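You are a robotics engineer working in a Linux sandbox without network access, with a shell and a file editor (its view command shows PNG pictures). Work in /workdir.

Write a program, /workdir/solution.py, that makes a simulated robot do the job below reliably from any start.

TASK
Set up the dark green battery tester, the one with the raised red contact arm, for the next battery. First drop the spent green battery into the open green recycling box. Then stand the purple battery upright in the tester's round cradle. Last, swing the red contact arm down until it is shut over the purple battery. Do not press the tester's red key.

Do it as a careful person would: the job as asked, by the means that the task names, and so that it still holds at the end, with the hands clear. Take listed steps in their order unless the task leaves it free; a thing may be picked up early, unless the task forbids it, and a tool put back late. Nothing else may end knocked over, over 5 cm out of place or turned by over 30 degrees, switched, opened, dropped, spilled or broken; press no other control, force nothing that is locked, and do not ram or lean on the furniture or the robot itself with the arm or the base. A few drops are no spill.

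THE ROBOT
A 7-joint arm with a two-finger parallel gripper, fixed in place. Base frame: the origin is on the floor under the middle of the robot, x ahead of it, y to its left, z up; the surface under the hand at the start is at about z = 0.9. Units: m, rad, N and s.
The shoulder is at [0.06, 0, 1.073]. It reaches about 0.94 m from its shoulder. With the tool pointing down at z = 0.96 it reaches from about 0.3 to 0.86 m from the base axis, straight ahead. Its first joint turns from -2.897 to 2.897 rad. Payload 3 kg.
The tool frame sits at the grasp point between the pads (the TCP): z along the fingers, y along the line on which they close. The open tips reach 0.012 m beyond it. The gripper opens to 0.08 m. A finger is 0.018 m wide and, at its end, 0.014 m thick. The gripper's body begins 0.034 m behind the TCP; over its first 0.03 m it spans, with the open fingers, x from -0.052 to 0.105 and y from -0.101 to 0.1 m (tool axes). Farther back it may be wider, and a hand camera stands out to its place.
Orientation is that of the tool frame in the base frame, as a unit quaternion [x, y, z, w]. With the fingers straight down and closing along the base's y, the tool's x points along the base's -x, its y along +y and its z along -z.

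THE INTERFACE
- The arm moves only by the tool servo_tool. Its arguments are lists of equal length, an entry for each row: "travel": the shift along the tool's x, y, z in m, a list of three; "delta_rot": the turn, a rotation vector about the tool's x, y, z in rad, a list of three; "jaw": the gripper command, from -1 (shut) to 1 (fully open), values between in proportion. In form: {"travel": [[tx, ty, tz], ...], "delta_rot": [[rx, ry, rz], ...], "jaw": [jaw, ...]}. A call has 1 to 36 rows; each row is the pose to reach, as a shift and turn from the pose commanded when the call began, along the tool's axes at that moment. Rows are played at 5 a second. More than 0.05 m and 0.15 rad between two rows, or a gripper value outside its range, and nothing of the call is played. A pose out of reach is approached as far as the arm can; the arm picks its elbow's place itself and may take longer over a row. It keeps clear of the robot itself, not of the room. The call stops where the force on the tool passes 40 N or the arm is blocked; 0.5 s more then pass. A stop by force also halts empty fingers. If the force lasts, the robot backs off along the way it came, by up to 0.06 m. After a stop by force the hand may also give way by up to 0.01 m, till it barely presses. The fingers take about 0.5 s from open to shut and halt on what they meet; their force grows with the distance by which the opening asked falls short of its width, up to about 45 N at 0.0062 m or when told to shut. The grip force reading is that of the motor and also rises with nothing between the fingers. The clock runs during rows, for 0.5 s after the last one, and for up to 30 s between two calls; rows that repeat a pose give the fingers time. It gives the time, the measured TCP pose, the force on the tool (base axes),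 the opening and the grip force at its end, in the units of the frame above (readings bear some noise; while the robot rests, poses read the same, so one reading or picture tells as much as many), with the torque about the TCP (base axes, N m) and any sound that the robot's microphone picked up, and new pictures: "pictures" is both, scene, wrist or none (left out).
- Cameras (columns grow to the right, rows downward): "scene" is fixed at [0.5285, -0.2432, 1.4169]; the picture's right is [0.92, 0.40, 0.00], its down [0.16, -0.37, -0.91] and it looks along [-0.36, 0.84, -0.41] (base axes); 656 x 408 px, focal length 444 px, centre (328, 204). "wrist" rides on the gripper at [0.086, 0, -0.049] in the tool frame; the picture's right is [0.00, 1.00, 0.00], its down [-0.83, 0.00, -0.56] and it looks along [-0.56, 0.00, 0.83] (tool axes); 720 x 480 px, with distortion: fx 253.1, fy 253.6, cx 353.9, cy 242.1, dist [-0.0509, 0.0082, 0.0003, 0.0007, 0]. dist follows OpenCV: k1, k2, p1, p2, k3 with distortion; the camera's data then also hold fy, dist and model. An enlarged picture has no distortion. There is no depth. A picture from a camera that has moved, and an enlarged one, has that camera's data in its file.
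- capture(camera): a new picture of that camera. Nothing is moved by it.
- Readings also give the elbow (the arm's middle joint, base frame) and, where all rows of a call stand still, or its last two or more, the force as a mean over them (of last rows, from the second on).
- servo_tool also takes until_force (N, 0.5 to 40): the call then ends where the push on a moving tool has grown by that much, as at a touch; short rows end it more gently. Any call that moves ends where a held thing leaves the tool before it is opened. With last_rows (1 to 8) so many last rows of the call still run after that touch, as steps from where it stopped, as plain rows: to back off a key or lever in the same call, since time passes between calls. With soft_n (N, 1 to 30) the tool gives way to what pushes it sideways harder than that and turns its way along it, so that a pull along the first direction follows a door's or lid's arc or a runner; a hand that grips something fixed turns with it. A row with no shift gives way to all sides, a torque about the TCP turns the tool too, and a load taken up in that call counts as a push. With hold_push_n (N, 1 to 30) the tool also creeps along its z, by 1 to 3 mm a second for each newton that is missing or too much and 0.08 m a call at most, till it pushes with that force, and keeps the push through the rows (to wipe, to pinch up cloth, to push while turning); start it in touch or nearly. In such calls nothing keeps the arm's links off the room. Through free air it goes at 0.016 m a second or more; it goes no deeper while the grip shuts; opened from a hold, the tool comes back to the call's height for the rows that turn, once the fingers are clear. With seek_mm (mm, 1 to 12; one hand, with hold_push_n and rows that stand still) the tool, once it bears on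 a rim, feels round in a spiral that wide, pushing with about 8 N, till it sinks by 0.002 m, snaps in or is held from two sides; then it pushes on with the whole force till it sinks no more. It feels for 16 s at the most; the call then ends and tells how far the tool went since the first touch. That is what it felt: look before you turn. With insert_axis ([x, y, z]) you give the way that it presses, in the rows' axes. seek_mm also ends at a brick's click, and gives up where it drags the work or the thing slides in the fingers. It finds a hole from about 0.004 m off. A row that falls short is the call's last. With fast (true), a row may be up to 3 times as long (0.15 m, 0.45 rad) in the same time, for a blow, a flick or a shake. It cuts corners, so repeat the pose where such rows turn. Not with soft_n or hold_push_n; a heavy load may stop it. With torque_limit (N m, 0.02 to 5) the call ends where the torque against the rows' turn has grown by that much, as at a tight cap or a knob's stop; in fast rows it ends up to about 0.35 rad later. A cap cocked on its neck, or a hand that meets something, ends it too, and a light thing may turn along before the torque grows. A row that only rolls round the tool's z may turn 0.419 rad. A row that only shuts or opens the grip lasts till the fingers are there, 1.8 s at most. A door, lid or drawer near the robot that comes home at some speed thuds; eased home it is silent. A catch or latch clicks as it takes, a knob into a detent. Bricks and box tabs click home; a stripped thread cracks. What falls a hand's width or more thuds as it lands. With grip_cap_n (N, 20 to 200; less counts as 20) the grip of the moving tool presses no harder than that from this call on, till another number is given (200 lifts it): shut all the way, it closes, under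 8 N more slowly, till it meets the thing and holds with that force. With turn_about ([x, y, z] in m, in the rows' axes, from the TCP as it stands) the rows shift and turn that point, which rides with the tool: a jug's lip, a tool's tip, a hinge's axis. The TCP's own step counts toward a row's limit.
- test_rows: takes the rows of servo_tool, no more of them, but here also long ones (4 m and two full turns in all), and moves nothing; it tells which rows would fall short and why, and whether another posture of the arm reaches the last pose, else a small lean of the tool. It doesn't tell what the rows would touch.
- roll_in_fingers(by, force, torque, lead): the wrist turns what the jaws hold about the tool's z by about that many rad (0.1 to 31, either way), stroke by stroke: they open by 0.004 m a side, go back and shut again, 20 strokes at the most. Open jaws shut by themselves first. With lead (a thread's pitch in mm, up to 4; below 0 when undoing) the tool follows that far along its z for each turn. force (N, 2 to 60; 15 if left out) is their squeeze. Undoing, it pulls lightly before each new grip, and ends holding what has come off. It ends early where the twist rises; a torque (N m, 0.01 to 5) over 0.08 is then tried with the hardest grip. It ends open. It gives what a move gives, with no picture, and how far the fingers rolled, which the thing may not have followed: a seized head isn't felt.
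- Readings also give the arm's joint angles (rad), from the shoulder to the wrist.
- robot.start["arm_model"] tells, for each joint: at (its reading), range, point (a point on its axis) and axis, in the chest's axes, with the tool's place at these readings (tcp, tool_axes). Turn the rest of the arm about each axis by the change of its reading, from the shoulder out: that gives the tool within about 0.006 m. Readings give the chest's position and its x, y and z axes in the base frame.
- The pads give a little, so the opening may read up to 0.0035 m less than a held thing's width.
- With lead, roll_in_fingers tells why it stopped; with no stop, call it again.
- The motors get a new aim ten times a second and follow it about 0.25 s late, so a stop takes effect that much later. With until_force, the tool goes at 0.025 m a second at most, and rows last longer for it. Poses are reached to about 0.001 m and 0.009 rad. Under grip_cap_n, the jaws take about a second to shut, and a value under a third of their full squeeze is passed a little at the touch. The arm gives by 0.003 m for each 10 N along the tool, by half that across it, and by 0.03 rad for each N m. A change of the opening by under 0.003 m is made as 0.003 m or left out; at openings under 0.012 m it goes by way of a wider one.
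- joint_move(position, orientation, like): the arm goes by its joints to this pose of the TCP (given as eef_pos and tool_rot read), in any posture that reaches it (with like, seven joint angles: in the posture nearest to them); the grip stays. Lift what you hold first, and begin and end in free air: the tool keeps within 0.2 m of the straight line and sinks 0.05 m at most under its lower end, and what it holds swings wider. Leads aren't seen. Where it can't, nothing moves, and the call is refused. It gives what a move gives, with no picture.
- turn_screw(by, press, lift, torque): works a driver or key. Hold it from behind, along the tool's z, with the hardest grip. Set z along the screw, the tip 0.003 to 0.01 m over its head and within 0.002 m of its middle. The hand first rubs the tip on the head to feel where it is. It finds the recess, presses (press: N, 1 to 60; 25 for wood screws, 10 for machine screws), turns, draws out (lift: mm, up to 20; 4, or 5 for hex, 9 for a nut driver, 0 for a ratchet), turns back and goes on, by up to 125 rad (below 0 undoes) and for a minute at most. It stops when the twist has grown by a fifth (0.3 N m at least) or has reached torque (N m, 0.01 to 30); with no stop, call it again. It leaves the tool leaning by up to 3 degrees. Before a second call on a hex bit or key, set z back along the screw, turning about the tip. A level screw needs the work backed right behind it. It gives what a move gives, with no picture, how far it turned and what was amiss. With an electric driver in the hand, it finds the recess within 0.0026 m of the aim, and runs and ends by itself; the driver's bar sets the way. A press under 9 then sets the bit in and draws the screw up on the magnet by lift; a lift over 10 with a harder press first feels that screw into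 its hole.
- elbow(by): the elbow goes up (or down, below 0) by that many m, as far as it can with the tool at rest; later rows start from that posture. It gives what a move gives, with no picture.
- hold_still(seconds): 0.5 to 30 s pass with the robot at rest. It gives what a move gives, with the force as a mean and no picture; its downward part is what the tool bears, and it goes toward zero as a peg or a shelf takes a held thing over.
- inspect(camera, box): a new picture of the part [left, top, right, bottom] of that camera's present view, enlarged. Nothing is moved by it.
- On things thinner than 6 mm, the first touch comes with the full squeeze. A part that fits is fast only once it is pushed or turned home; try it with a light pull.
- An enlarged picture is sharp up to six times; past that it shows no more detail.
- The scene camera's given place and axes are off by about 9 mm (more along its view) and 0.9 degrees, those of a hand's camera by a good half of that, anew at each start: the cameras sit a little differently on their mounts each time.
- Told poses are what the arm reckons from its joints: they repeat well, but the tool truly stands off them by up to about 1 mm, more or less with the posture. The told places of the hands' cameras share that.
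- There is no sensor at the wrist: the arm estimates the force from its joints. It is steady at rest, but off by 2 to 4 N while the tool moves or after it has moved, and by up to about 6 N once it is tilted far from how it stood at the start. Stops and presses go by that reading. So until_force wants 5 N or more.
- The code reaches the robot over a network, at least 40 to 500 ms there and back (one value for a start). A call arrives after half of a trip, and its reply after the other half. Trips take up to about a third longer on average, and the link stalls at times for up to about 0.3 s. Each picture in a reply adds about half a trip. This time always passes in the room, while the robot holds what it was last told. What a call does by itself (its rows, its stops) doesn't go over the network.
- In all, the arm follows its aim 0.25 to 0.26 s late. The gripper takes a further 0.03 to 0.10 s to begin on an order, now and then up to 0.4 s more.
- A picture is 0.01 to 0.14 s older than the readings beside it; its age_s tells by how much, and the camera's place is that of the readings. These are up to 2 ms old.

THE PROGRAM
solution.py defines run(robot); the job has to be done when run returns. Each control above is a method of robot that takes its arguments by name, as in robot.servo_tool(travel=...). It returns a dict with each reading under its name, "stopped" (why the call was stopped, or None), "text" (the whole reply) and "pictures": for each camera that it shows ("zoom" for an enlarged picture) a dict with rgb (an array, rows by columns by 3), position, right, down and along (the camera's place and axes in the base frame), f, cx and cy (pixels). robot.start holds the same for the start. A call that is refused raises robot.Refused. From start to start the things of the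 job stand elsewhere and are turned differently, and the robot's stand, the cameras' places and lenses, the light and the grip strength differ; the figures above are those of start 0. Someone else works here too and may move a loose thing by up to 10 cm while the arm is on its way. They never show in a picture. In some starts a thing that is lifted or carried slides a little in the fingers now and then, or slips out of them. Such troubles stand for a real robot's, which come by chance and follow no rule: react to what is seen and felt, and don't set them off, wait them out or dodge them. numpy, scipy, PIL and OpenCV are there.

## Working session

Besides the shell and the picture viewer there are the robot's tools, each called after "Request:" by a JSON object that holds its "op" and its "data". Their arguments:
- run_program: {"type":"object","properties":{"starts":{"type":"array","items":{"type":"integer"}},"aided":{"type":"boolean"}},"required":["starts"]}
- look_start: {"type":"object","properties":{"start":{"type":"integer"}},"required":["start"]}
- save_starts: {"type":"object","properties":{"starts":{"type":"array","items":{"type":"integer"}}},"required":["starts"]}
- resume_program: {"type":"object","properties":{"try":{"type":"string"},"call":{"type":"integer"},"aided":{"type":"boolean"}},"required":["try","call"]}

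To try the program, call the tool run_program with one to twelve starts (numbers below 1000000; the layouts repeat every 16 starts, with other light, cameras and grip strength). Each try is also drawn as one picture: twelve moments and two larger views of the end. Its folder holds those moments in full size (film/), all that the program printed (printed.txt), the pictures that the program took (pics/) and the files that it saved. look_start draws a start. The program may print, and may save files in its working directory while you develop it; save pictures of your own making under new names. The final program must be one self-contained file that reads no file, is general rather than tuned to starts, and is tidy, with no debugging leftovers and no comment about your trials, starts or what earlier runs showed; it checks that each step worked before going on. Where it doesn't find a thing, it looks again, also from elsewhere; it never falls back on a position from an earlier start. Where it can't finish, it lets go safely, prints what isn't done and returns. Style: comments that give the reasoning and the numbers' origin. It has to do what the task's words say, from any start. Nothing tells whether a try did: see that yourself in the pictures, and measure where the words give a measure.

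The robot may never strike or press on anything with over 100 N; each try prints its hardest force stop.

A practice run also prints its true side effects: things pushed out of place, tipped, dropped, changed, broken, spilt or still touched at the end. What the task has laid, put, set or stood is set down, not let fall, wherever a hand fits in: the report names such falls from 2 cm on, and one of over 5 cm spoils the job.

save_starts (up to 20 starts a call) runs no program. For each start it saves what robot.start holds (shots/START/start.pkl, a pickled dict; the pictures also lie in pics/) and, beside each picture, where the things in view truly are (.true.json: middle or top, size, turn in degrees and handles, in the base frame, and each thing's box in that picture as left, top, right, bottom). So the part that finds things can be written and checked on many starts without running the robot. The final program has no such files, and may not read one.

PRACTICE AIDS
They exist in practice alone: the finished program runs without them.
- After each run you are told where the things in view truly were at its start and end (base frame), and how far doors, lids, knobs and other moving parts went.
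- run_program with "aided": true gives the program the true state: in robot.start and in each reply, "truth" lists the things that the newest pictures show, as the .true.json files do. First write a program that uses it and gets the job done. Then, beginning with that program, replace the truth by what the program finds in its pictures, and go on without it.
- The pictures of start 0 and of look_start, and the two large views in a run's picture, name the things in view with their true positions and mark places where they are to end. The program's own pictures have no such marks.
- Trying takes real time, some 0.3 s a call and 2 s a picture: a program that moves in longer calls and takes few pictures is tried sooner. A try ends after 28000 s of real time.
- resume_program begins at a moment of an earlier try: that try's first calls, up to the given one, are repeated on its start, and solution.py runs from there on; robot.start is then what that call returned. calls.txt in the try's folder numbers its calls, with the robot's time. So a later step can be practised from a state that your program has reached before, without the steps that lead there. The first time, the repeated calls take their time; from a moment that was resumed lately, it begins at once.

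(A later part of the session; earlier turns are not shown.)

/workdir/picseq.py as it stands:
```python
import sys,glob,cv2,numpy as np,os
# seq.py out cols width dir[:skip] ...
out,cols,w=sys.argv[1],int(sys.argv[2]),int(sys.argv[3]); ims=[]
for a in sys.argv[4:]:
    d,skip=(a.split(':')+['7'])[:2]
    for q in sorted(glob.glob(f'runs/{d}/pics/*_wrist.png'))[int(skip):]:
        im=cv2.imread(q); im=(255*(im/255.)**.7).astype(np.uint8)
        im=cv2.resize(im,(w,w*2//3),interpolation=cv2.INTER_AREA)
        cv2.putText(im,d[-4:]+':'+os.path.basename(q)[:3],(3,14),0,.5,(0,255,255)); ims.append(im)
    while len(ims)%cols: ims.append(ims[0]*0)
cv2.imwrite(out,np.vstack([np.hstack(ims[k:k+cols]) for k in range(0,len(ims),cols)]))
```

Request:
{"op": "run_program", "data": {"starts": [8000,8001,8002,8003,8004,8005,8006,8007,8008,8009,8010,8011], "aided": false}}

```text
start 8000: the program ran to its end; ended at 145 s after 96 calls; force stops 0; side effects: none; picture: runs/075_start8000/film.png
truly, at the start (base frame, m): battery middle [0.267, 0.536, 0.965], turned -135.0 degrees; battery recycling box middle [0.361, 0.636, 0.965], turned -47.0 degrees; battery middle [0.307, 0.218, 0.93], turned 119.0 degrees; battery cradle top [0.267, 0.536, 0.935], turned -45.0 degrees; battery tester contact arm middle [0.307, 0.576, 1.052], turned to 105.0 degrees (shut 0.0, open 105.0); light bulb middle [0.38, 0.281, 0.956], turned -135.0 degrees; light bulb middle [0.437, 0.225, 0.956], turned -135.0 degrees; light bulb middle [0.494, 0.168, 0.956], turned -135.0 degrees; bulb test key middle [0.55, 0.274, 0.957], slid to -0.0 (shut 0.0, open 0.003); battery test key middle [0.304, 0.46, 0.942], slid to -0.0 (shut 0.0, open 0.003)
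truly, at the end (base frame, m): battery recycling box middle [0.358, 0.635, 0.965], turned -47.0 degrees; battery middle [0.268, 0.536, 0.965], turned 161.0 degrees; battery cradle top [0.267, 0.536, 0.935], turned -45.0 degrees; battery tester contact arm middle [0.262, 0.531, 1.005], turned to 1.4 degrees (shut 0.0, open 105.0); battery test key middle [0.304, 0.46, 0.942], slid to -0.0 (shut 0.0, open 0.003); light bulb middle [0.38, 0.281, 0.956], turned -135.0 degrees; soap press lever middle [0.042, 0.65, 1.217], turned to -0.0 degrees (shut 0.0, open 55.0); light bulb middle [0.437, 0.225, 0.956], turned -135.0 degrees; soap press ram middle [0.069, 0.677, 1.051], slid to 0.0 (shut 0.0, open 0.037); soap bar middle [-0.013, 0.477, 0.913], turned -45.0 degrees; soap press punch middle [0.069, 0.677, 1.001], slid to -0.0 (shut 0.0, open 0.01); light bulb middle [0.494, 0.168, 0.956], turned -135.0 degrees; bulb test key middle [0.55, 0.274, 0.957], slid to -0.0 (shut 0.0, open 0.003)
truly, parts that move: battery tester contact arm turns from 0 (shut) to 105 (open) degrees: 105 at the start, 1.3 to 105 on the way, 1.4 at the end; bulb test key slides from 0 (shut) to 3 (open) mm: -0 at the start, -0 to -0 on the way, -0 at the end; battery test key slides from 0 (shut) to 3 (open) mm: -0 at the start, -0 to -0 on the way, -0 at the end; soap press lever turns from 0 (shut) to 55 (open) degrees: -0 at the start, -0 to -0 on the way, -0 at the end; soap press ram slides from 0 (shut) to 37 (open) mm: 0 at the start, 0 to 0 on the way, 0 at the end; soap press punch slides from 0 (shut) to 10 (open) mm: -0 at the start, -0 to -0 on the way, -0 at the end
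Done.

start 8001: the program ran to its end; ended at 117 s after 78 calls; force stops 0; side effects: none; picture: runs/075_start8001/film.png
truly, at the start (base frame, m): battery middle [0.267, 0.536, 0.965], turned -135.0 degrees; battery recycling box middle [0.486, 0.536, 0.965], turned -45.0 degrees; battery middle [0.228, 0.312, 0.93], turned -177.0 degrees; battery cradle top [0.267, 0.536, 0.935], turned -45.0 degrees; battery tester contact arm middle [0.307, 0.576, 1.052], turned to 105.0 degrees (shut 0.0, open 105.0); battery test key middle [0.304, 0.46, 0.942], slid to -0.0 (shut 0.0, open 0.003); light bulb middle [0.38, 0.281, 0.956], turned -135.0 degrees; soap press lever middle [0.042, 0.65, 1.217], turned to -0.0 degrees (shut 0.0, open 55.0); light bulb middle [0.437, 0.225, 0.956], turned -135.0 degrees; bulb test key middle [0.55, 0.274, 0.957], slid to -0.0 (shut 0.0, open 0.003); soap press ram middle [0.069, 0.677, 1.051], slid to 0.0 (shut 0.0, open 0.037); light bulb middle [0.494, 0.168, 0.956], turned -135.0 degrees; soap press punch middle [0.069, 0.677, 1.001], slid to -0.0 (shut 0.0, open 0.01); soap bar middle [0.045, 0.419, 0.913], turned -45.0 degrees
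truly, at the end (base frame, m): battery recycling box middle [0.484, 0.534, 0.965], turned -45.0 degrees; battery middle [0.267, 0.536, 0.965], turned -95.0 degrees; battery cradle top [0.267, 0.536, 0.935], turned -45.0 degrees; battery tester contact arm middle [0.262, 0.531, 1.005], turned to 1.4 degrees (shut 0.0, open 105.0); battery test key middle [0.304, 0.46, 0.942], slid to -0.0 (shut 0.0, open 0.003); light bulb middle [0.38, 0.281, 0.956], turned -135.0 degrees; soap press lever middle [0.042, 0.65, 1.217], turned to -0.0 degrees (shut 0.0, open 55.0); soap bar middle [0.045, 0.419, 0.913], turned -45.0 degrees; light bulb middle [0.437, 0.225, 0.956], turned -135.0 degrees; soap press ram middle [0.069, 0.677, 1.051], slid to 0.0 (shut 0.0, open 0.037); soap press punch middle [0.069, 0.677, 1.001], slid to -0.0 (shut 0.0, open 0.01); soap bar middle [-0.033, 0.497, 0.913], turned -45.0 degrees; light bulb middle [0.494, 0.168, 0.956], turned -135.0 degrees; bulb test key middle [0.55, 0.274, 0.957], slid to -0.0 (shut 0.0, open 0.003)
truly, parts that move: battery tester contact arm turns from 0 (shut) to 105 (open) degrees: 105 at the start, 1.2 to 105 on the way, 1.4 at the end; battery test key slides from 0 (shut) to 3 (open) mm: -0 at the start, -0 to -0 on the way, -0 at the end; soap press lever turns from 0 (shut) to 55 (open) degrees: -0 at the start, -0 to -0 on the way, -0 at the end; bulb test key slides from 0 (shut) to 3 (open) mm: -0 at the start, -0 to -0 on the way, -0 at the end; soap press ram slides from 0 (shut) to 37 (open) mm: 0 at the start, 0 to 0 on the way, 0 at the end; soap press punch slides from 0 (shut) to 10 (open) mm: -0 at the start, -0 to -0 on the way, -0 at the end
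Done.

start 8002: the program ran to its end; ended at 106 s after 81 calls; force stops 0; side effects: none; picture: runs/075_start8002/film.png
truly, at the start (base frame, m): battery middle [0.267, 0.536, 0.965], turned -135.0 degrees; battery recycling box middle [0.46, 0.563, 0.965], turned -45.0 degrees; battery middle [0.264, 0.198, 0.93], turned -60.0 degrees; battery cradle top [0.267, 0.536, 0.935], turned -45.0 degrees; battery tester contact arm middle [0.307, 0.576, 1.052], turned to 105.0 degrees (shut 0.0, open 105.0); soap press lever middle [0.042, 0.65, 1.217], turned to -0.0 degrees (shut 0.0, open 55.0); battery test key middle [0.304, 0.46, 0.942], slid to -0.0 (shut 0.0, open 0.003); light bulb middle [0.38, 0.281, 0.956], turned -135.0 degrees; soap press ram middle [0.069, 0.677, 1.051], slid to 0.0 (shut 0.0, open 0.037); light bulb middle [0.437, 0.225, 0.956], turned -135.0 degrees; soap press punch middle [0.069, 0.677, 1.001], slid to -0.0 (shut 0.0, open 0.01); duster middle [0.207, 0.867, 1.309], its own corners [[0.125, 0.938, 1.238], [0.271, 0.789, 1.242], [0.284, 0.801, 1.24], [0.139, 0.95, 1.242]], 13% lying open
truly, at the end (base frame, m): battery recycling box middle [0.458, 0.561, 0.965], turned -45.0 degrees; battery middle [0.268, 0.537, 0.965], turned 90.0 degrees; battery cradle top [0.267, 0.536, 0.935], turned -45.0 degrees; battery tester contact arm middle [0.262, 0.531, 1.005], turned to 1.4 degrees (shut 0.0, open 105.0); battery test key middle [0.304, 0.46, 0.942], slid to -0.0 (shut 0.0, open 0.003); light bulb middle [0.38, 0.281, 0.956], turned -135.0 degrees; soap press lever middle [0.042, 0.65, 1.217], turned to -0.0 degrees (shut 0.0, open 55.0); light bulb middle [0.437, 0.225, 0.956], turned -135.0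 degrees; soap bar middle [0.018, 0.446, 0.913], turned -45.0 degrees; soap press ram middle [0.069, 0.677, 1.051], slid to 0.0 (shut 0.0, open 0.037); soap press punch middle [0.069, 0.677, 1.001], slid to -0.0 (shut 0.0, open 0.01); light bulb middle [0.494, 0.168, 0.956], turned -135.0 degrees; bulb test key middle [0.55, 0.274, 0.957], slid to -0.0 (shut 0.0, open 0.003); soap bar middle [-0.06, 0.524, 0.913], turned -45.0 degrees
truly, parts that move: battery tester contact arm turns from 0 (shut) to 105 (open) degrees: 105 at the start, 1.2 to 105 on the way, 1.4 at the end; soap press lever turns from 0 (shut) to 55 (open) degrees: -0 at the start, -0 to -0 on the way, -0 at the end; battery test key slides from 0 (shut) to 3 (open) mm: -0 at the start, -0 to -0 on the way, -0 at the end; soap press ram slides from 0 (shut) to 37 (open) mm: 0 at the start, 0 to 0 on the way, 0 at the end; soap press punch slides from 0 (shut) to 10 (open) mm: -0 at the start, -0 to -0 on the way, -0 at the end; bulb test key slides from 0 (shut) to 3 (open) mm: -0 at the start, -0 to -0 on the way, -0 at the end
Done.

start 8003: the program ran to its end; ended at 113 s after 83 calls; force stops 0; side effects: none; picture: runs/075_start8003/film.png
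truly, at the start (base frame, m): battery middle [0.303, 0.571, 0.965], turned -135.0 degrees; battery recycling box middle [0.494, 0.599, 0.965], turned -45.0 degrees; battery middle [0.11, 0.332, 0.93], turned -135.0 degrees; battery cradle top [0.303, 0.571, 0.935], turned -45.0 degrees; battery tester contact arm middle [0.342, 0.611, 1.052], turned to 105.0 degrees (shut 0.0, open 105.0); soap press lever middle [0.078, 0.686, 1.217], turned to -0.0 degrees (shut 0.0, open 55.0); soap press ram middle [0.105, 0.713, 1.051], slid to 0.0 (shut 0.0, open 0.037); battery test key middle [0.339, 0.495, 0.942], slid to -0.0 (shut 0.0, open 0.003); soap press punch middle [0.105, 0.713, 1.001], slid to -0.0 (shut 0.0, open 0.01); duster middle [0.242, 0.902, 1.309], its own corners [[0.16, 0.973, 1.238], [0.306, 0.824, 1.242], [0.319, 0.836, 1.24], [0.175, 0.985, 1.242]], 13% lying open; light bulb middle [0.416, 0.317, 0.956], turned -135.0 degrees; soap bar middle [0.052, 0.482, 0.913], turned -45.0 degrees
truly, at the end (base frame, m): battery recycling box middle [0.493, 0.597, 0.965], turned -45.0 degrees; battery middle [0.303, 0.571, 0.965], turned -71.0 degrees; battery cradle top [0.303, 0.571, 0.935], turned -45.0 degrees; battery tester contact arm middle [0.298, 0.566, 1.005], turned to 1.4 degrees (shut 0.0, open 105.0); battery test key middle [0.339, 0.495, 0.942], slid to -0.0 (shut 0.0, open 0.003); light bulb middle [0.416, 0.317, 0.956], turned -135.0 degrees; soap press lever middle [0.078, 0.686, 1.217], turned to -0.0 degrees (shut 0.0, open 55.0); light bulb middle [0.472, 0.26, 0.956], turned -135.0 degrees; soap bar middle [0.052, 0.482, 0.913], turned -45.0 degrees; soap press ram middle [0.105, 0.713, 1.051], slid to 0.0 (shut 0.0, open 0.037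); soap press punch middle [0.105, 0.713, 1.001], slid to -0.0 (shut 0.0, open 0.01); light bulb middle [0.529, 0.204, 0.956], turned -135.0 degrees; bulb test key middle [0.585, 0.31, 0.957], slid to -0.0 (shut 0.0, open 0.003); soap bar middle [-0.025, 0.56, 0.913], turned -45.0 degrees
truly, parts that move: battery tester contact arm turns from 0 (shut) to 105 (open) degrees: 105 at the start, 1.3 to 105 on the way, 1.4 at the end; soap press lever turns from 0 (shut) to 55 (open) degrees: -0 at the start, -0 to -0 on the way, -0 at the end; soap press ram slides from 0 (shut) to 37 (open) mm: 0 at the start, 0 to 0 on the way, 0 at the end; battery test key slides from 0 (shut) to 3 (open) mm: -0 at the start, -0 to -0 on the way, -0 at the end; soap press punch slides from 0 (shut) to 10 (open) mm: -0 at the start, -0 to -0 on the way, -0 at the end; bulb test key slides from 0 (shut) to 3 (open) mm: -0 at the start, -0 to -0 on the way, -0 at the end
Done.

start 8004: the program ran to its end; ended at 111 s after 92 calls; force stops 0; side effects: none; picture: runs/075_start8004/film.png
truly, at the start (base frame, m): battery middle [0.267, 0.536, 0.965], turned -135.0 degrees; battery recycling box middle [0.492, 0.53, 0.965], turned -45.0 degrees; battery middle [0.303, 0.129, 0.93], turned -66.0 degrees; battery cradle top [0.267, 0.536, 0.935], turned -45.0 degrees; battery tester contact arm middle [0.307, 0.576, 1.052], turned to 105.0 degrees (shut 0.0, open 105.0); soap press lever middle [0.042, 0.65, 1.217], turned to -0.0 degrees (shut 0.0, open 55.0); soap press ram middle [0.069, 0.677, 1.051], slid to 0.0 (shut 0.0, open 0.037); wax pot middle [0.281, 0.673, 1.545], turned -46.0 degrees; wax pot middle [0.2, 0.754, 1.545], turned -41.0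 degrees; soap press punch middle [0.069, 0.677, 1.001], slid to -0.0 (shut 0.0, open 0.01); soap cube middle [0.112, 0.834, 1.533], turned -48.0 degrees; wax pot middle [0.363, 0.594, 1.545], turned -49.0 degrees; duster middle [0.206, 0.867, 1.309], its own corners [[0.125, 0.938, 1.238], [0.271, 0.789, 1.242], [0.284, 0.801, 1.24], [0.139, 0.95, 1.242]], 13% lying open; soap bar middle [-0.028, 0.491, 0.913], turned -45.0 degrees; soap bar middle [0.05, 0.414, 0.913], turned -45.0 degrees
truly, at the end (base frame, m): battery recycling box middle [0.491, 0.53, 0.965], turned -45.0 degrees; battery middle [0.268, 0.536, 0.965], turned -155.0 degrees; battery cradle top [0.267, 0.536, 0.935], turned -45.0 degrees; battery tester contact arm middle [0.262, 0.531, 1.005], turned to 1.4 degrees (shut 0.0, open 105.0); battery test key middle [0.304, 0.46, 0.942], slid to -0.0 (shut 0.0, open 0.003); light bulb middle [0.38, 0.282, 0.956], turned -135.0 degrees; soap press lever middle [0.042, 0.65, 1.217], turned to -0.0 degrees (shut 0.0, open 55.0); soap bar middle [0.05, 0.414, 0.913], turned -45.0 degrees; light bulb middle [0.437, 0.225, 0.956], turned -135.0 degrees; soap press ram middle [0.069, 0.677, 1.051], slid to 0.0 (shut 0.0, open 0.037); soap press punch middle [0.069, 0.677, 1.001], slid to -0.0 (shut 0.0, open 0.01); soap bar middle [-0.028, 0.491, 0.913], turned -45.0 degrees; soap cube middle [0.467, 0.475, 1.533], turned -48.0 degrees; wax pot middle [0.363, 0.594, 1.545], turned -49.0 degrees; light bulb middle [0.494, 0.168, 0.956], turned -135.0 degrees; bulb test key middle [0.55, 0.274, 0.957], slid to -0.0 (shut 0.0, open 0.003)
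truly, parts that move: battery tester contact arm turns from 0 (shut) to 105 (open) degrees: 105 at the start, 1.4 to 105 on the way, 1.4 at the end; soap press lever turns from 0 (shut) to 55 (open) degrees: -0 at the start, -0 to -0 on the way, -0 at the end; soap press ram slides from 0 (shut) to 37 (open) mm: 0 at the start, 0 to 0 on the way, 0 at the end; soap press punch slides from 0 (shut) to 10 (open) mm: -0 at the start, -0 to -0 on the way, -0 at the end; battery test key slides from 0 (shut) to 3 (open) mm: -0 at the start, -0 to -0 on the way, -0 at the end; bulb test key slides from 0 (shut) to 3 (open) mm: -0 at the start, -0 to -0 on the way, -0 at the end
Done.

start 8005: the program ran to its end; ended at 136 s after 109 calls; force stops 0; side effects: none; picture: runs/075_start8005/film.png
truly, at the start (base frame, m): battery middle [0.618, 0.14, 0.965], turned 180.0 degrees; battery recycling box middle [0.764, 0.029, 0.965], turned 70.0 degrees; battery middle [0.373, -0.18, 0.93], turned 34.0 degrees; battery cradle top [0.618, 0.14, 0.935], turned -90.0 degrees; battery tester contact arm middle [0.674, 0.14, 1.052], turned to 105.0 degrees (shut 0.0, open 105.0); light bulb middle [0.518, -0.12, 0.956], turned 180.0 degrees; light bulb middle [0.518, -0.2, 0.956], turned 180.0 degrees; light bulb middle [0.518, -0.28, 0.956], turned 180.0 degrees
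truly, at the end (base frame, m): battery recycling box middle [0.762, 0.029, 0.965], turned 70.0 degrees; battery middle [0.619, 0.139, 0.965], turned 105.0 degrees; battery cradle top [0.618, 0.14, 0.935], turned -90.0 degrees; battery tester contact arm middle [0.611, 0.14, 1.005], turned to 1.4 degrees (shut 0.0, open 105.0); battery test key middle [0.59, 0.06, 0.942], slid to -0.0 (shut 0.0, open 0.003); light bulb middle [0.518, -0.12, 0.956], turned 180.0 degrees; soap press lever middle [0.54, 0.38, 1.217], turned to -0.0 degrees (shut 0.0, open 55.0); light bulb middle [0.518, -0.2, 0.956], turned 180.0 degrees; soap press ram middle [0.578, 0.38, 1.051], slid to 0.0 (shut 0.0, open 0.037); soap bar middle [0.378, 0.272, 0.913], turned -90.0 degrees; soap press punch middle [0.578, 0.38, 1.001], slid to -0.0 (shut 0.0, open 0.01); light bulb middle [0.518, -0.28, 0.956], turned 180.0 degrees; bulb test key middle [0.633, -0.245, 0.957], slid to -0.0 (shut 0.0, open 0.003)
truly, parts that move: battery tester contact arm turns from 0 (shut) to 105 (open) degrees: 105 at the start, 1.3 to 105 on the way, 1.4 at the end; battery test key slides from 0 (shut) to 3 (open) mm: -0 at the start, -0 to -0 on the way, -0 at the end; soap press lever turns from 0 (shut) to 55 (open) degrees: -0 at the start, -0 to -0 on the way, -0 at the end; soap press ram slides from 0 (shut) to 37 (open) mm: 0 at the start, 0 to 0 on the way, 0 at the end; soap press punch slides from 0 (shut) to 10 (open) mm: -0 at the start, -0 to -0 on the way, -0 at the end; bulb test key slides from 0 (shut) to 3 (open) mm: -0 at the start, -0 to -0 on the way, -0 at the end
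Done.

start 8006: the program ran to its end; ended at 222 s after 163 calls; force stops 2, the hardest at 40 N; side effects: none; picture: runs/075_start8006/film.png
truly, at the start (base frame, m): battery middle [0.267, 0.536, 0.965], turned -135.0 degrees; battery recycling box middle [0.44, 0.57, 0.965], turned -129.0 degrees; battery middle [0.311, 0.303, 0.93], turned -145.0 degrees; battery cradle top [0.267, 0.536, 0.935], turned -45.0 degrees; battery tester contact arm middle [0.307, 0.576, 1.052], turned to 105.0 degrees (shut 0.0, open 105.0); soap press lever middle [0.042, 0.65, 1.217], turned to -0.0 degrees (shut 0.0, open 55.0); soap press ram middle [0.069, 0.677, 1.051], slid to 0.0 (shut 0.0, open 0.037); soap press punch middle [0.069, 0.677, 1.001], slid to -0.0 (shut 0.0, open 0.01); soap bar middle [-0.012, 0.476, 0.913], turned -45.0 degrees; battery test key middle [0.304, 0.46, 0.942], slid to -0.0 (shut 0.0, open 0.003); soap bar middle [-0.09, 0.554, 0.913], turned -45.0 degrees; light bulb middle [0.38, 0.282, 0.956], turned -135.0 degrees; duster middle [0.206, 0.867, 1.309], its own corners [[0.125, 0.938, 1.238], [0.271, 0.789, 1.242], [0.284, 0.801, 1.24], [0.139, 0.95, 1.242]], 13% lying open
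truly, at the end (base frame, m): battery recycling box middle [0.44, 0.568, 0.965], turned -130.0 degrees; battery middle [0.267, 0.536, 0.965], turned 16.0 degrees; battery cradle top [0.267, 0.536, 0.935], turned -45.0 degrees; battery tester contact arm middle [0.262, 0.531, 1.005], turned to 1.4 degrees (shut 0.0, open 105.0); battery test key middle [0.304, 0.46, 0.942], slid to -0.0 (shut 0.0, open 0.003); light bulb middle [0.38, 0.282, 0.956], turned -135.0 degrees; soap press lever middle [0.042, 0.65, 1.217], turned to -0.0 degrees (shut 0.0, open 55.0); light bulb middle [0.437, 0.225, 0.956], turned -135.0 degrees; soap press ram middle [0.069, 0.677, 1.051], slid to 0.0 (shut 0.0, open 0.037); soap bar middle [-0.012, 0.476, 0.913], turned -45.0 degrees; soap press punch middle [0.069, 0.677, 1.001], slid to -0.0 (shut 0.0, open 0.01); light bulb middle [0.494, 0.168, 0.956], turned -135.0 degrees; bulb test key middle [0.55, 0.274, 0.957], slid to -0.0 (shut 0.0, open 0.003)
truly, parts that move: battery tester contact arm turns from 0 (shut) to 105 (open) degrees: 105 at the start, 1.3 to 105 on the way, 1.4 at the end; soap press lever turns from 0 (shut) to 55 (open) degrees: -0 at the start, -0 to -0 on the way, -0 at the end; soap press ram slides from 0 (shut) to 37 (open) mm: 0 at the start, 0 to 0 on the way, 0 at the end; soap press punch slides from 0 (shut) to 10 (open) mm: -0 at the start, -0 to -0 on the way, -0 at the end; battery test key slides from 0 (shut) to 3 (open) mm: -0 at the start, -0 to -0 on the way, -0 at the end; bulb test key slides from 0 (shut) to 3 (open) mm: -0 at the start, -0 to -0 on the way, -0 at the end
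Done.

start 8007: the program ran to its end; ended at 92 s after 84 calls; force stops 0; side effects: none; picture: runs/075_start8007/film.png
truly, at the start (base frame, m): battery middle [0.267, 0.536, 0.965], turned -135.0 degrees; battery recycling box middle [0.486, 0.517, 0.965], turned 105.0 degrees; battery middle [0.217, 0.286, 0.93], turned 131.0 degrees; battery cradle top [0.267, 0.536, 0.935], turned -45.0 degrees; battery tester contact arm middle [0.307, 0.576, 1.052], turned to 105.0 degrees (shut 0.0, open 105.0); soap press lever middle [0.042, 0.65, 1.217], turned to -0.0 degrees (shut 0.0, open 55.0); soap press ram middle [0.069, 0.677, 1.051], slid to 0.0 (shut 0.0, open 0.037); soap bar middle [-0.067, 0.531, 0.913], turned -45.0 degrees; soap bar middle [0.011, 0.453, 0.913], turned -45.0 degrees; soap press punch middle [0.069, 0.677, 1.001], slid to -0.0 (shut 0.0, open 0.01); engraver start key middle [-0.157, 0.819, 0.977], slid to -0.0 (shut 0.0, open 0.003); engraver quill middle [-0.122, 0.868, 1.014], slid to -0.0 (shut 0.0, open 0.006)
truly, at the end (base frame, m): battery recycling box middle [0.484, 0.515, 0.965], turned 105.0 degrees; battery middle [0.267, 0.537, 0.965], turned -139.0 degrees; battery cradle top [0.267, 0.536, 0.935], turned -45.0 degrees; battery tester contact arm middle [0.262, 0.531, 1.005], turned to 1.4 degrees (shut 0.0, open 105.0); battery test key middle [0.304, 0.46, 0.942], slid to -0.0 (shut 0.0, open 0.003); light bulb middle [0.38, 0.282, 0.956], turned -135.0 degrees; soap press lever middle [0.042, 0.65, 1.217], turned to -0.0 degrees (shut 0.0, open 55.0); light bulb middle [0.437, 0.225, 0.956], turned -135.0 degrees; soap press ram middle [0.069, 0.677, 1.051], slid to 0.0 (shut 0.0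, open 0.037); soap bar middle [0.011, 0.453, 0.913], turned -45.0 degrees; soap press punch middle [0.069, 0.677, 1.001], slid to -0.0 (shut 0.0, open 0.01); light bulb middle [0.494, 0.168, 0.956], turned -135.0 degrees; bulb test key middle [0.55, 0.274, 0.957], slid to -0.0 (shut 0.0, open 0.003); soap bar middle [-0.067, 0.531, 0.913], turned -45.0 degrees
truly, parts that move: battery tester contact arm turns from 0 (shut) to 105 (open) degrees: 105 at the start, 1.3 to 105 on the way, 1.4 at the end; soap press lever turns from 0 (shut) to 55 (open) degrees: -0 at the start, -0 to -0 on the way, -0 at the end; soap press ram slides from 0 (shut) to 37 (open) mm: 0 at the start, 0 to 0 on the way, 0 at the end; soap press punch slides from 0 (shut) to 10 (open) mm: -0 at the start, -0 to -0 on the way, -0 at the end; engraver start key slides from 0 (shut) to 3 (open) mm: -0 at the start, -0 to -0 on the way, -0 at the end; engraver quill slides from 0 (shut) to 6 (open) mm: -0 at the start, -0 to -0 on the way, -0 at the end; battery test key slides from 0 (shut) to 3 (open) mm: -0 at the start, -0 to -0 on the way, -0 at the end; bulb test key slides from 0 (shut) to 3 (open) mm: -0 at the start, -0 to -0 on the way, -0 at the end
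Done.

start 8008: the program ran to its end; ended at 111 s after 83 calls; force stops 0; side effects: none; picture: runs/075_start8008/film.png
truly, at the start (base frame, m): battery middle [0.267, 0.536, 0.965], turned -135.0 degrees; battery recycling box middle [0.355, 0.658, 0.965], turned 142.0 degrees; battery middle [0.271, 0.278, 0.93], turned -39.0 degrees; battery cradle top [0.267, 0.536, 0.935], turned -45.0 degrees; battery tester contact arm middle [0.307, 0.576, 1.052], turned to 105.0 degrees (shut 0.0, open 105.0); soap press lever middle [0.042, 0.65, 1.217], turned to -0.0 degrees (shut 0.0, open 55.0); battery test key middle [0.304, 0.46, 0.942], slid to -0.0 (shut 0.0, open 0.003); light bulb middle [0.38, 0.281, 0.956], turned -135.0 degrees; light bulb middle [0.437, 0.225, 0.956], turned -135.0 degrees; soap press ram middle [0.069, 0.677, 1.051], slid to 0.0 (shut 0.0, open 0.037); soap press punch middle [0.069, 0.677, 1.001], slid to -0.0 (shut 0.0, open 0.01)
truly, at the end (base frame, m): battery recycling box middle [0.353, 0.655, 0.965], turned 143.0 degrees; battery middle [0.266, 0.537, 0.965], turned 51.0 degrees; battery cradle top [0.267, 0.536, 0.935], turned -45.0 degrees; battery tester contact arm middle [0.262, 0.531, 1.005], turned to 1.4 degrees (shut 0.0, open 105.0); battery test key middle [0.304, 0.46, 0.942], slid to -0.0 (shut 0.0, open 0.003); light bulb middle [0.38, 0.281, 0.956], turned -135.0 degrees; soap press lever middle [0.042, 0.65, 1.217], turned to -0.0 degrees (shut 0.0, open 55.0); light bulb middle [0.437, 0.225, 0.956], turned -135.0 degrees; soap press ram middle [0.069, 0.677, 1.051], slid to 0.0 (shut 0.0, open 0.037); soap press punch middle [0.069, 0.677, 1.001], slid to -0.0 (shut 0.0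, open 0.01); light bulb middle [0.494, 0.168, 0.956], turned -135.0 degrees; bulb test key middle [0.55, 0.274, 0.957], slid to -0.0 (shut 0.0, open 0.003); soap bar middle [-0.062, 0.525, 0.913], turned -45.0 degrees
truly, parts that move: battery tester contact arm turns from 0 (shut) to 105 (open) degrees: 105 at the start, 1.3 to 105 on the way, 1.4 at the end; soap press lever turns from 0 (shut) to 55 (open) degrees: -0 at the start, -0 to -0 on the way, -0 at the end; battery test key slides from 0 (shut) to 3 (open) mm: -0 at the start, -0 to -0 on the way, -0 at the end; soap press ram slides from 0 (shut) to 37 (open) mm: 0 at the start, 0 to 0 on the way, 0 at the end; soap press punch slides from 0 (shut) to 10 (open) mm: -0 at the start, -0 to -0 on the way, -0 at the end; bulb test key slides from 0 (shut) to 3 (open) mm: -0 at the start, -0 to -0 on the way, -0 at the end
Done.

start 8009: the program ran to its end; ended at 151 s after 93 calls; force stops 0; side effects: none; picture: runs/075_start8009/film.png
truly, at the start (base frame, m): battery middle [0.303, 0.501, 0.965], turned -135.0 degrees; battery recycling box middle [0.501, 0.511, 0.965], turned -146.0 degrees; battery middle [0.361, 0.026, 0.93], turned -26.0 degrees; battery cradle top [0.303, 0.501, 0.935], turned -45.0 degrees; battery tester contact arm middle [0.342, 0.54, 1.052], turned to 105.0 degrees (shut 0.0, open 105.0); light bulb middle [0.472, 0.19, 0.956], turned -135.0 degrees; light bulb middle [0.416, 0.246, 0.956], turned -135.0 degrees; light bulb middle [0.529, 0.133, 0.956], turned -135.0 degrees; bulb test key middle [0.585, 0.239, 0.957], slid to -0.0 (shut 0.0, open 0.003); soap cube middle [0.571, 0.37, 1.533], turned -47.0 degrees; soap cube middle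 [0.643, 0.303, 1.533], turned -48.0 degrees; soap cube middle [0.502, 0.44, 1.533], turned -48.0 degrees; paint tin middle [0.543, -0.051, 0.956], turned -45.0 degrees; paint tin middle [0.628, 0.034, 0.956], turned -45.0 degrees; battery test key middle [0.339, 0.424, 0.942], slid to -0.0 (shut 0.0, open 0.003); soap cube middle [0.711, 0.233, 1.533], turned -44.0 degrees
truly, at the end (base frame, m): battery recycling box middle [0.499, 0.509, 0.965], turned -146.0 degrees; battery middle [0.303, 0.5, 0.965], turned -116.0 degrees; battery cradle top [0.303, 0.501, 0.935], turned -45.0 degrees; battery tester contact arm middle [0.298, 0.496, 1.005], turned to 1.4 degrees (shut 0.0, open 105.0); battery test key middle [0.339, 0.424, 0.942], slid to -0.0 (shut 0.0, open 0.003); light bulb middle [0.416, 0.246, 0.956], turned -135.0 degrees; soap press lever middle [0.078, 0.615, 1.217], turned to -0.0 degrees (shut 0.0, open 55.0); soap bar middle [0.093, 0.371, 0.913], turned -45.0 degrees; light bulb middle [0.472, 0.19, 0.956], turned -135.0 degrees; soap press ram middle [0.105, 0.642, 1.051], slid to 0.0 (shut 0.0, open 0.037); soap press punch middle [0.105, 0.642, 1.001], slid to -0.0 (shut 0.0, open 0.01); soap bar middle [0.015, 0.449, 0.913], turned -45.0 degrees; soap cube middle [0.502, 0.44, 1.533], turned -48.0 degrees; wax pot middle [0.398, 0.559, 1.545], turned -49.0 degrees; light bulb middle [0.529, 0.133, 0.956], turned -135.0 degrees; bulb test key middle [0.585, 0.239, 0.957], slid to -0.0 (shut 0.0, open 0.003)
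truly, parts that move: battery tester contact arm turns from 0 (shut) to 105 (open) degrees: 105 at the start, 1.3 to 105 on the way, 1.4 at the end; bulb test key slides from 0 (shut) to 3 (open) mm: -0 at the start, -0 to -0 on the way, -0 at the end; battery test key slides from 0 (shut) to 3 (open) mm: -0 at the start, -0 to -0 on the way, -0 at the end; soap press lever turns from 0 (shut) to 55 (open) degrees: -0 at the start, -0 to -0 on the way, -0 at the end; soap press ram slides from 0 (shut) to 37 (open) mm: 0 at the start, 0 to 0 on the way, 0 at the end; soap press punch slides from 0 (shut) to 10 (open) mm: -0 at the start, -0 to -0 on the way, -0 at the end; shaker door turns from 0 (shut) to 110 (open) degrees: 0 at the start, 0 to 0 on the way, 0 at the end
Done.

start 8010: the program ran to its end; ended at 129 s after 87 calls; force stops 0; side effects: none; picture: runs/075_start8010/film.png
truly, at the start (base frame, m): battery middle [0.16, 0.618, 0.965], turned -90.0 degrees; battery recycling box middle [0.157, 0.77, 0.965], turned -2.0 degrees; battery middle [0.418, 0.326, 0.93], turned 58.0 degrees; battery cradle top [0.16, 0.618, 0.935], turned 0.0 degrees; battery tester contact arm middle [0.16, 0.674, 1.052], turned to 105.0 degrees (shut 0.0, open 105.0); light bulb middle [0.42, 0.518, 0.956], turned -90.0 degrees; light bulb middle [0.5, 0.518, 0.956], turned -90.0 degrees
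truly, at the end (base frame, m): battery recycling box middle [0.154, 0.766, 0.965], turned -3.0 degrees; battery middle [0.16, 0.619, 0.965], turned 59.0 degrees; battery cradle top [0.16, 0.618, 0.935], turned 0.0 degrees; battery tester contact arm middle [0.16, 0.611, 1.006], turned to 2.8 degrees (shut 0.0, open 105.0); battery test key middle [0.24, 0.59, 0.942], slid to -0.0 (shut 0.0, open 0.003); light bulb middle [0.42, 0.518, 0.956], turned -90.0 degrees; soap press lever middle [-0.08, 0.54, 1.217], turned to -0.0 degrees (shut 0.0, open 55.0); soap bar middle [0.077, 0.378, 0.913], turned 0.0 degrees; light bulb middle [0.5, 0.518, 0.956], turned -90.0 degrees; soap press ram middle [-0.08, 0.578, 1.051], slid to 0.0 (shut 0.0, open 0.037); soap press punch middle [-0.08, 0.578, 1.001], slid to -0.0 (shut 0.0, open 0.01); soap bar middle [-0.033, 0.378, 0.913], turned 0.0 degrees; light bulb middle [0.58, 0.518, 0.956], turned -90.0 degrees; bulb test key middle [0.545, 0.633, 0.957], slid to -0.0 (shut 0.0, open 0.003)
truly, parts that move: battery tester contact arm turns from 0 (shut) to 105 (open) degrees: 105 at the start, 2 to 105 on the way, 2.8 at the end; battery test key slides from 0 (shut) to 3 (open) mm: -0 at the start, -0 to -0 on the way, -0 at the end; soap press lever turns from 0 (shut) to 55 (open) degrees: -0 at the start, -0 to -0 on the way, -0 at the end; soap press ram slides from 0 (shut) to 37 (open) mm: 0 at the start, 0 to 0 on the way, 0 at the end; soap press punch slides from 0 (shut) to 10 (open) mm: -0 at the start, -0 to -0 on the way, -0 at the end; bulb test key slides from 0 (shut) to 3 (open) mm: -0 at the start, -0 to -0 on the way, -0 at the end
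Done.

start 8011: the program ran to its end; ended at 189 s after 124 calls; force stops 0; side effects: none; picture: runs/075_start8011/film.png
truly, at the start (base frame, m): battery middle [0.303, 0.501, 0.965], turned -135.0 degrees; battery recycling box middle [0.488, 0.536, 0.965], turned -37.0 degrees; battery middle [0.286, 0.317, 0.93], turned 131.0 degrees; battery cradle top [0.303, 0.501, 0.935], turned -45.0 degrees; battery tester contact arm middle [0.342, 0.54, 1.052], turned to 105.0 degrees (shut 0.0, open 105.0); light bulb middle [0.416, 0.246, 0.956], turned -135.0 degrees; light bulb middle [0.472, 0.19, 0.956], turned -135.0 degrees; bulb test key middle [0.585, 0.239, 0.957], slid to -0.0 (shut 0.0, open 0.003); light bulb middle [0.529, 0.133, 0.956], turned -135.0 degrees
truly, at the end (base frame, m): battery recycling box middle [0.486, 0.535, 0.965], turned -37.0 degrees; battery middle [0.302, 0.501, 0.965], turned 140.0 degrees; battery cradle top [0.303, 0.501, 0.935], turned -45.0 degrees; battery tester contact arm middle [0.298, 0.496, 1.005], turned to 1.4 degrees (shut 0.0, open 105.0); battery test key middle [0.339, 0.424, 0.942], slid to -0.0 (shut 0.0, open 0.003); light bulb middle [0.416, 0.246, 0.956], turned -135.0 degrees; soap press lever middle [0.078, 0.615, 1.217], turned to -0.0 degrees (shut 0.0, open 55.0); light bulb middle [0.472, 0.19, 0.956], turned -135.0 degrees; soap bar middle [0.054, 0.409, 0.913], turned -45.0 degrees; soap press ram middle [0.105, 0.642, 1.051], slid to 0.0 (shut 0.0, open 0.037); soap press punch middle [0.105, 0.642, 1.001], slid to -0.0 (shut 0.0, open 0.01); light bulb middle [0.529, 0.133, 0.956], turned -135.0 degrees; bulb test key middle [0.585, 0.239, 0.957], slid to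 -0.0 (shut 0.0, open 0.003); soap bar middle [-0.023, 0.487, 0.913], turned -45.0 degrees
truly, parts that move: battery tester contact arm turns from 0 (shut) to 105 (open) degrees: 105 at the start, 1.3 to 105 on the way, 1.4 at the end; bulb test key slides from 0 (shut) to 3 (open) mm: -0 at the start, -0 to -0 on the way, -0 at the end; battery test key slides from 0 (shut) to 3 (open) mm: -0 at the start, -0 to -0 on the way, -0 at the end; soap press lever turns from 0 (shut) to 55 (open) degrees: -0 at the start, -0 to -0 on the way, -0 at the end; soap press ram slides from 0 (shut) to 37 (open) mm: 0 at the start, 0 to 0 on the way, 0 at the end; soap press punch slides from 0 (shut) to 10 (open) mm: -0 at the start, -0 to -0 on the way, -0 at the end
Done.
```

```bash
cd /workdir && python3 picseq.py v/b.png 7 260 075_start8006:7; awk '{printf "%s:%s:%s ", $1,$2,substr($4,1,3)}' runs/075_start8006/calls.txt; echo; grep -v -E "servo_tool$|test_rows$|capture$|elbow$" runs/075_start8006/calls.txt; cat runs/075_start8006/printed.txt
```

```text
1:0.9:ser 2:1.8:tes 3:3.9:ser 4:4.0:cap 5:4.3:tes 6:5.1:ser 7:5.3:cap 8:6.7:tes 9:8.7:ser 10:8.8:cap 11:10.0:tes 12:13.3:ser 13:13.4:cap 14:14.7:tes 15:16.9:ser 16:17.1:cap 17:18.5:tes 18:19.8:ser 19:19.9:cap 20:20.2:cap 21:21.2:tes 22:22.2:ser 23:22.4:tes 24:23.2:ser 25:23.4:cap 26:26.4:ser 27:27.9:ser 28:29.6:ser 29:29.8:tes 30:33.4:tes 31:38.0:ser 32:38.2:cap 33:41.3:ser 34:42.3:ser 35:43.2:ser 36:43.6:tes 37:44.8:tes 38:45.8:ser 39:46.0:cap 40:46.7:tes 41:47.5:ser 42:49.3:tes 43:53.6:ser 44:53.7:cap 45:54.3:tes 46:55.2:ser 47:55.3:tes 48:56.2:ser 49:56.3:cap 50:59.4:ser 51:60.9:ser 52:62.2:ser 53:62.4:tes 54:63.8:tes 55:66.6:ser 56:67.7:ser 57:68.9:ser 58:70.4:ser 59:70.5:cap 60:71.1:tes 61:71.9:ser 62:73.1:tes 63:74.8:ser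 64:74.9:cap 65:77.9:ser 66:79.5:ser 67:80.8:ser 68:81.8:ser 69:83.3:ser 70:83.4:cap 71:84.0:tes 72:84.8:ser 73:86.2:tes 74:87.1:ser 75:87.2:cap 76:90.2:ser 77:91.3:ser 78:92.5:ser 79:92.8:tes 80:94.5:tes 81:96.9:ser 82:98.0:ser 83:99.3:ser 84:100.8:ser 85:100.9:cap 86:101.5:tes 87:102.4:ser 88:104.1:tes 89:110.4:ser 90:110.5:cap 91:113.6:ser 92:114.6:ser 93:115.9:ser 94:116.2:tes 95:117.5:elb 96:119.1:tes 97:126.1:ser 98:128.2:ser 99:129.2:ser 100:130.7:ser 101:130.8:cap 102:131.3:tes 103:132.2:ser 104:133.9:tes 105:140.6:ser 106:140.7:cap 107:141.2:tes 108:142.0:ser 109:143.4:tes 110:144.3:ser 111:144.4:cap 112:147.6:ser 113:149.2:ser 114:150.5:ser 115:150.7:tes 116:152.5:tes 117:158.0:ser 118:159.6:ser 119:160.6:ser 120:162.1:ser 121:162.2:cap 122:163.7:tes 123:165.1:ser 124:165.2:cap 125:166.2:tes 126:167.1:ser 127:168.9:tes 128:175.8:ser 129:176.0:cap 130:179.0:ser 131:180.6:ser 132:181.8:ser 133:182.0:tes 134:183.5:elb 135:184.9:tes 136:187.9:ser 137:188.1:cap 138:188.5:tes 139:189.7:tes 140:191.8:ser 141:191.9:cap 142:193.5:ser 143:193.6:cap 144:196.7:ser 145:196.8:cap 146:197.9:ser 147:199.4:ser 148:199.5:cap 149:200.8:ser 150:201.8:tes 151:204.1:ser 152:205.9:ser 153:207.6:ser 154:208.4:ser 155:213.1:ser 156:214.8:ser 157:216.2:ser 158:217.1:ser 159:218.1:tes 160:219.1:ser 161:219.3:cap 162:220.4:tes 163:222.0:ser 
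Done.
```

View /workdir/v/b.png

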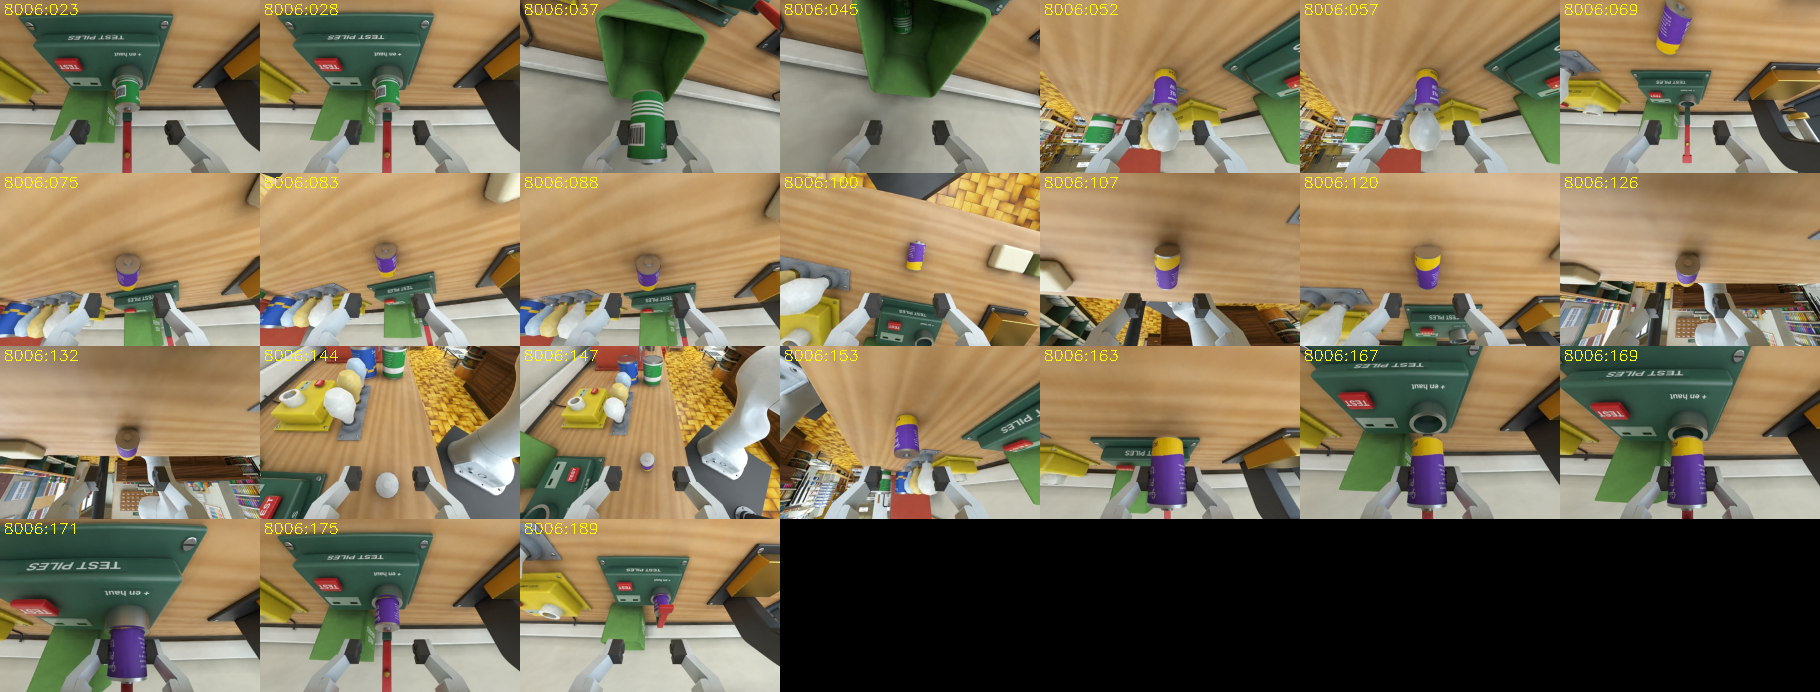

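View /workdir/runs/075_start8006/film.png

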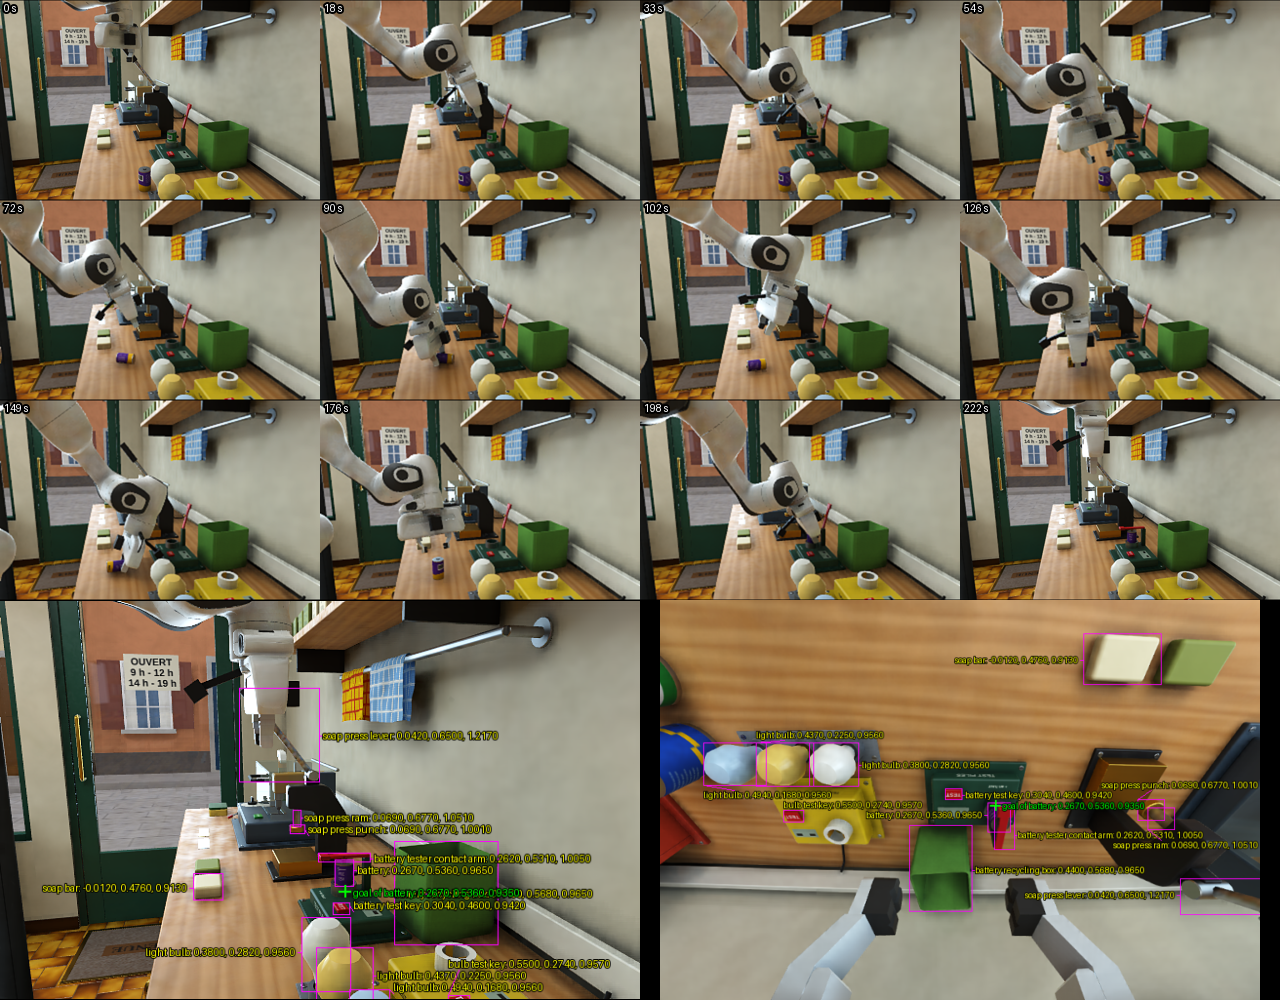

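```bash
cd /workdir && cat > solution.py <<'E'
def run(robot):
    print({k: robot.start.get(k) for k in ("clock", "stopped", "eef_pos", "wrist_force", "width")})
E
```

```text
(no output)
```

Request:
{"op": "resume_program", "data": {"try": "075_start8006", "call": 81}}

```text
start 8006: the program ran to its end; ended at 97 s after 0 calls; force stops 0; side effects: none; picture: runs/076_start8006/film.png
truly, at the start (base frame, m): battery middle [0.267, 0.536, 0.965], turned -135.0 degrees; battery recycling box middle [0.44, 0.57, 0.965], turned -129.0 degrees; battery middle [0.311, 0.303, 0.93], turned -145.0 degrees; battery cradle top [0.267, 0.536, 0.935], turned -45.0 degrees; battery tester contact arm middle [0.307, 0.576, 1.052], turned to 105.0 degrees (shut 0.0, open 105.0); soap press lever middle [0.042, 0.65, 1.217], turned to -0.0 degrees (shut 0.0, open 55.0); soap press ram middle [0.069, 0.677, 1.051], slid to 0.0 (shut 0.0, open 0.037); soap press punch middle [0.069, 0.677, 1.001], slid to -0.0 (shut 0.0, open 0.01); soap bar middle [-0.012, 0.476, 0.913], turned -45.0 degrees; battery test key middle [0.304, 0.46, 0.942], slid to -0.0 (shut 0.0, open 0.003); soap bar middle [-0.09, 0.554, 0.913], turned -45.0 degrees; light bulb middle [0.38, 0.282, 0.956], turned -135.0 degrees; duster middle [0.206, 0.867, 1.309], its own corners [[0.125, 0.938, 1.238], [0.271, 0.789, 1.242], [0.284, 0.801, 1.24], [0.139, 0.95, 1.242]], 13% lying open
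truly, at the end (base frame, m): battery recycling box middle [0.44, 0.568, 0.965], turned -130.0 degrees; battery middle [0.17, 0.347, 0.917], turned 138.0 degrees; battery cradle top [0.267, 0.536, 0.935], turned -45.0 degrees; battery tester contact arm middle [0.307, 0.576, 1.052], turned to 105.0 degrees (shut 0.0, open 105.0); battery test key middle [0.304, 0.46, 0.942], slid to -0.0 (shut 0.0, open 0.003); light bulb middle [0.38, 0.282, 0.956], turned -135.0 degrees; soap bar middle [-0.012, 0.476, 0.913], turned -45.0 degrees; light bulb middle [0.437, 0.225, 0.956], turned -135.0 degrees; light bulb middle [0.494, 0.168, 0.956], turned -135.0 degrees; soap bar middle [-0.09, 0.554, 0.913], turned -45.0 degrees; soap press punch middle [0.069, 0.677, 1.001], slid to -0.0 (shut 0.0, open 0.01); soap press ram middle [0.069, 0.677, 1.051], slid to 0.0 (shut 0.0, open 0.037); bulb test key middle [0.55, 0.274, 0.957], slid to -0.0 (shut 0.0, open 0.003); soap press lever middle [0.042, 0.65, 1.217], turned to -0.0 degrees (shut 0.0, open 55.0)
truly, parts that move: battery tester contact arm turns from 0 (shut) to 105 (open) degrees: 105 at the start, 105 to 105 on the way, 105 at the end; soap press lever turns from 0 (shut) to 55 (open) degrees: -0 at the start, -0 to -0 on the way, -0 at the end; soap press ram slides from 0 (shut) to 37 (open) mm: 0 at the start, 0 to 0 on the way, 0 at the end; soap press punch slides from 0 (shut) to 10 (open) mm: -0 at the start, -0 to -0 on the way, -0 at the end; battery test key slides from 0 (shut) to 3 (open) mm: -0 at the start, -0 to -0 on the way, -0 at the end; bulb test key slides from 0 (shut) to 3 (open) mm: -0 at the start, -0 to -0 on the way, -0 at the end
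{'clock': 96.9, 'stopped': 'stopped in row 10: the held thing left the tool; the commanded pose is now the measured one', 'eef_pos': [0.1887, 0.342, 0.9705], 'wrist_force': [-0.5, 1.9, -1.1], 'width': 0.0}
```

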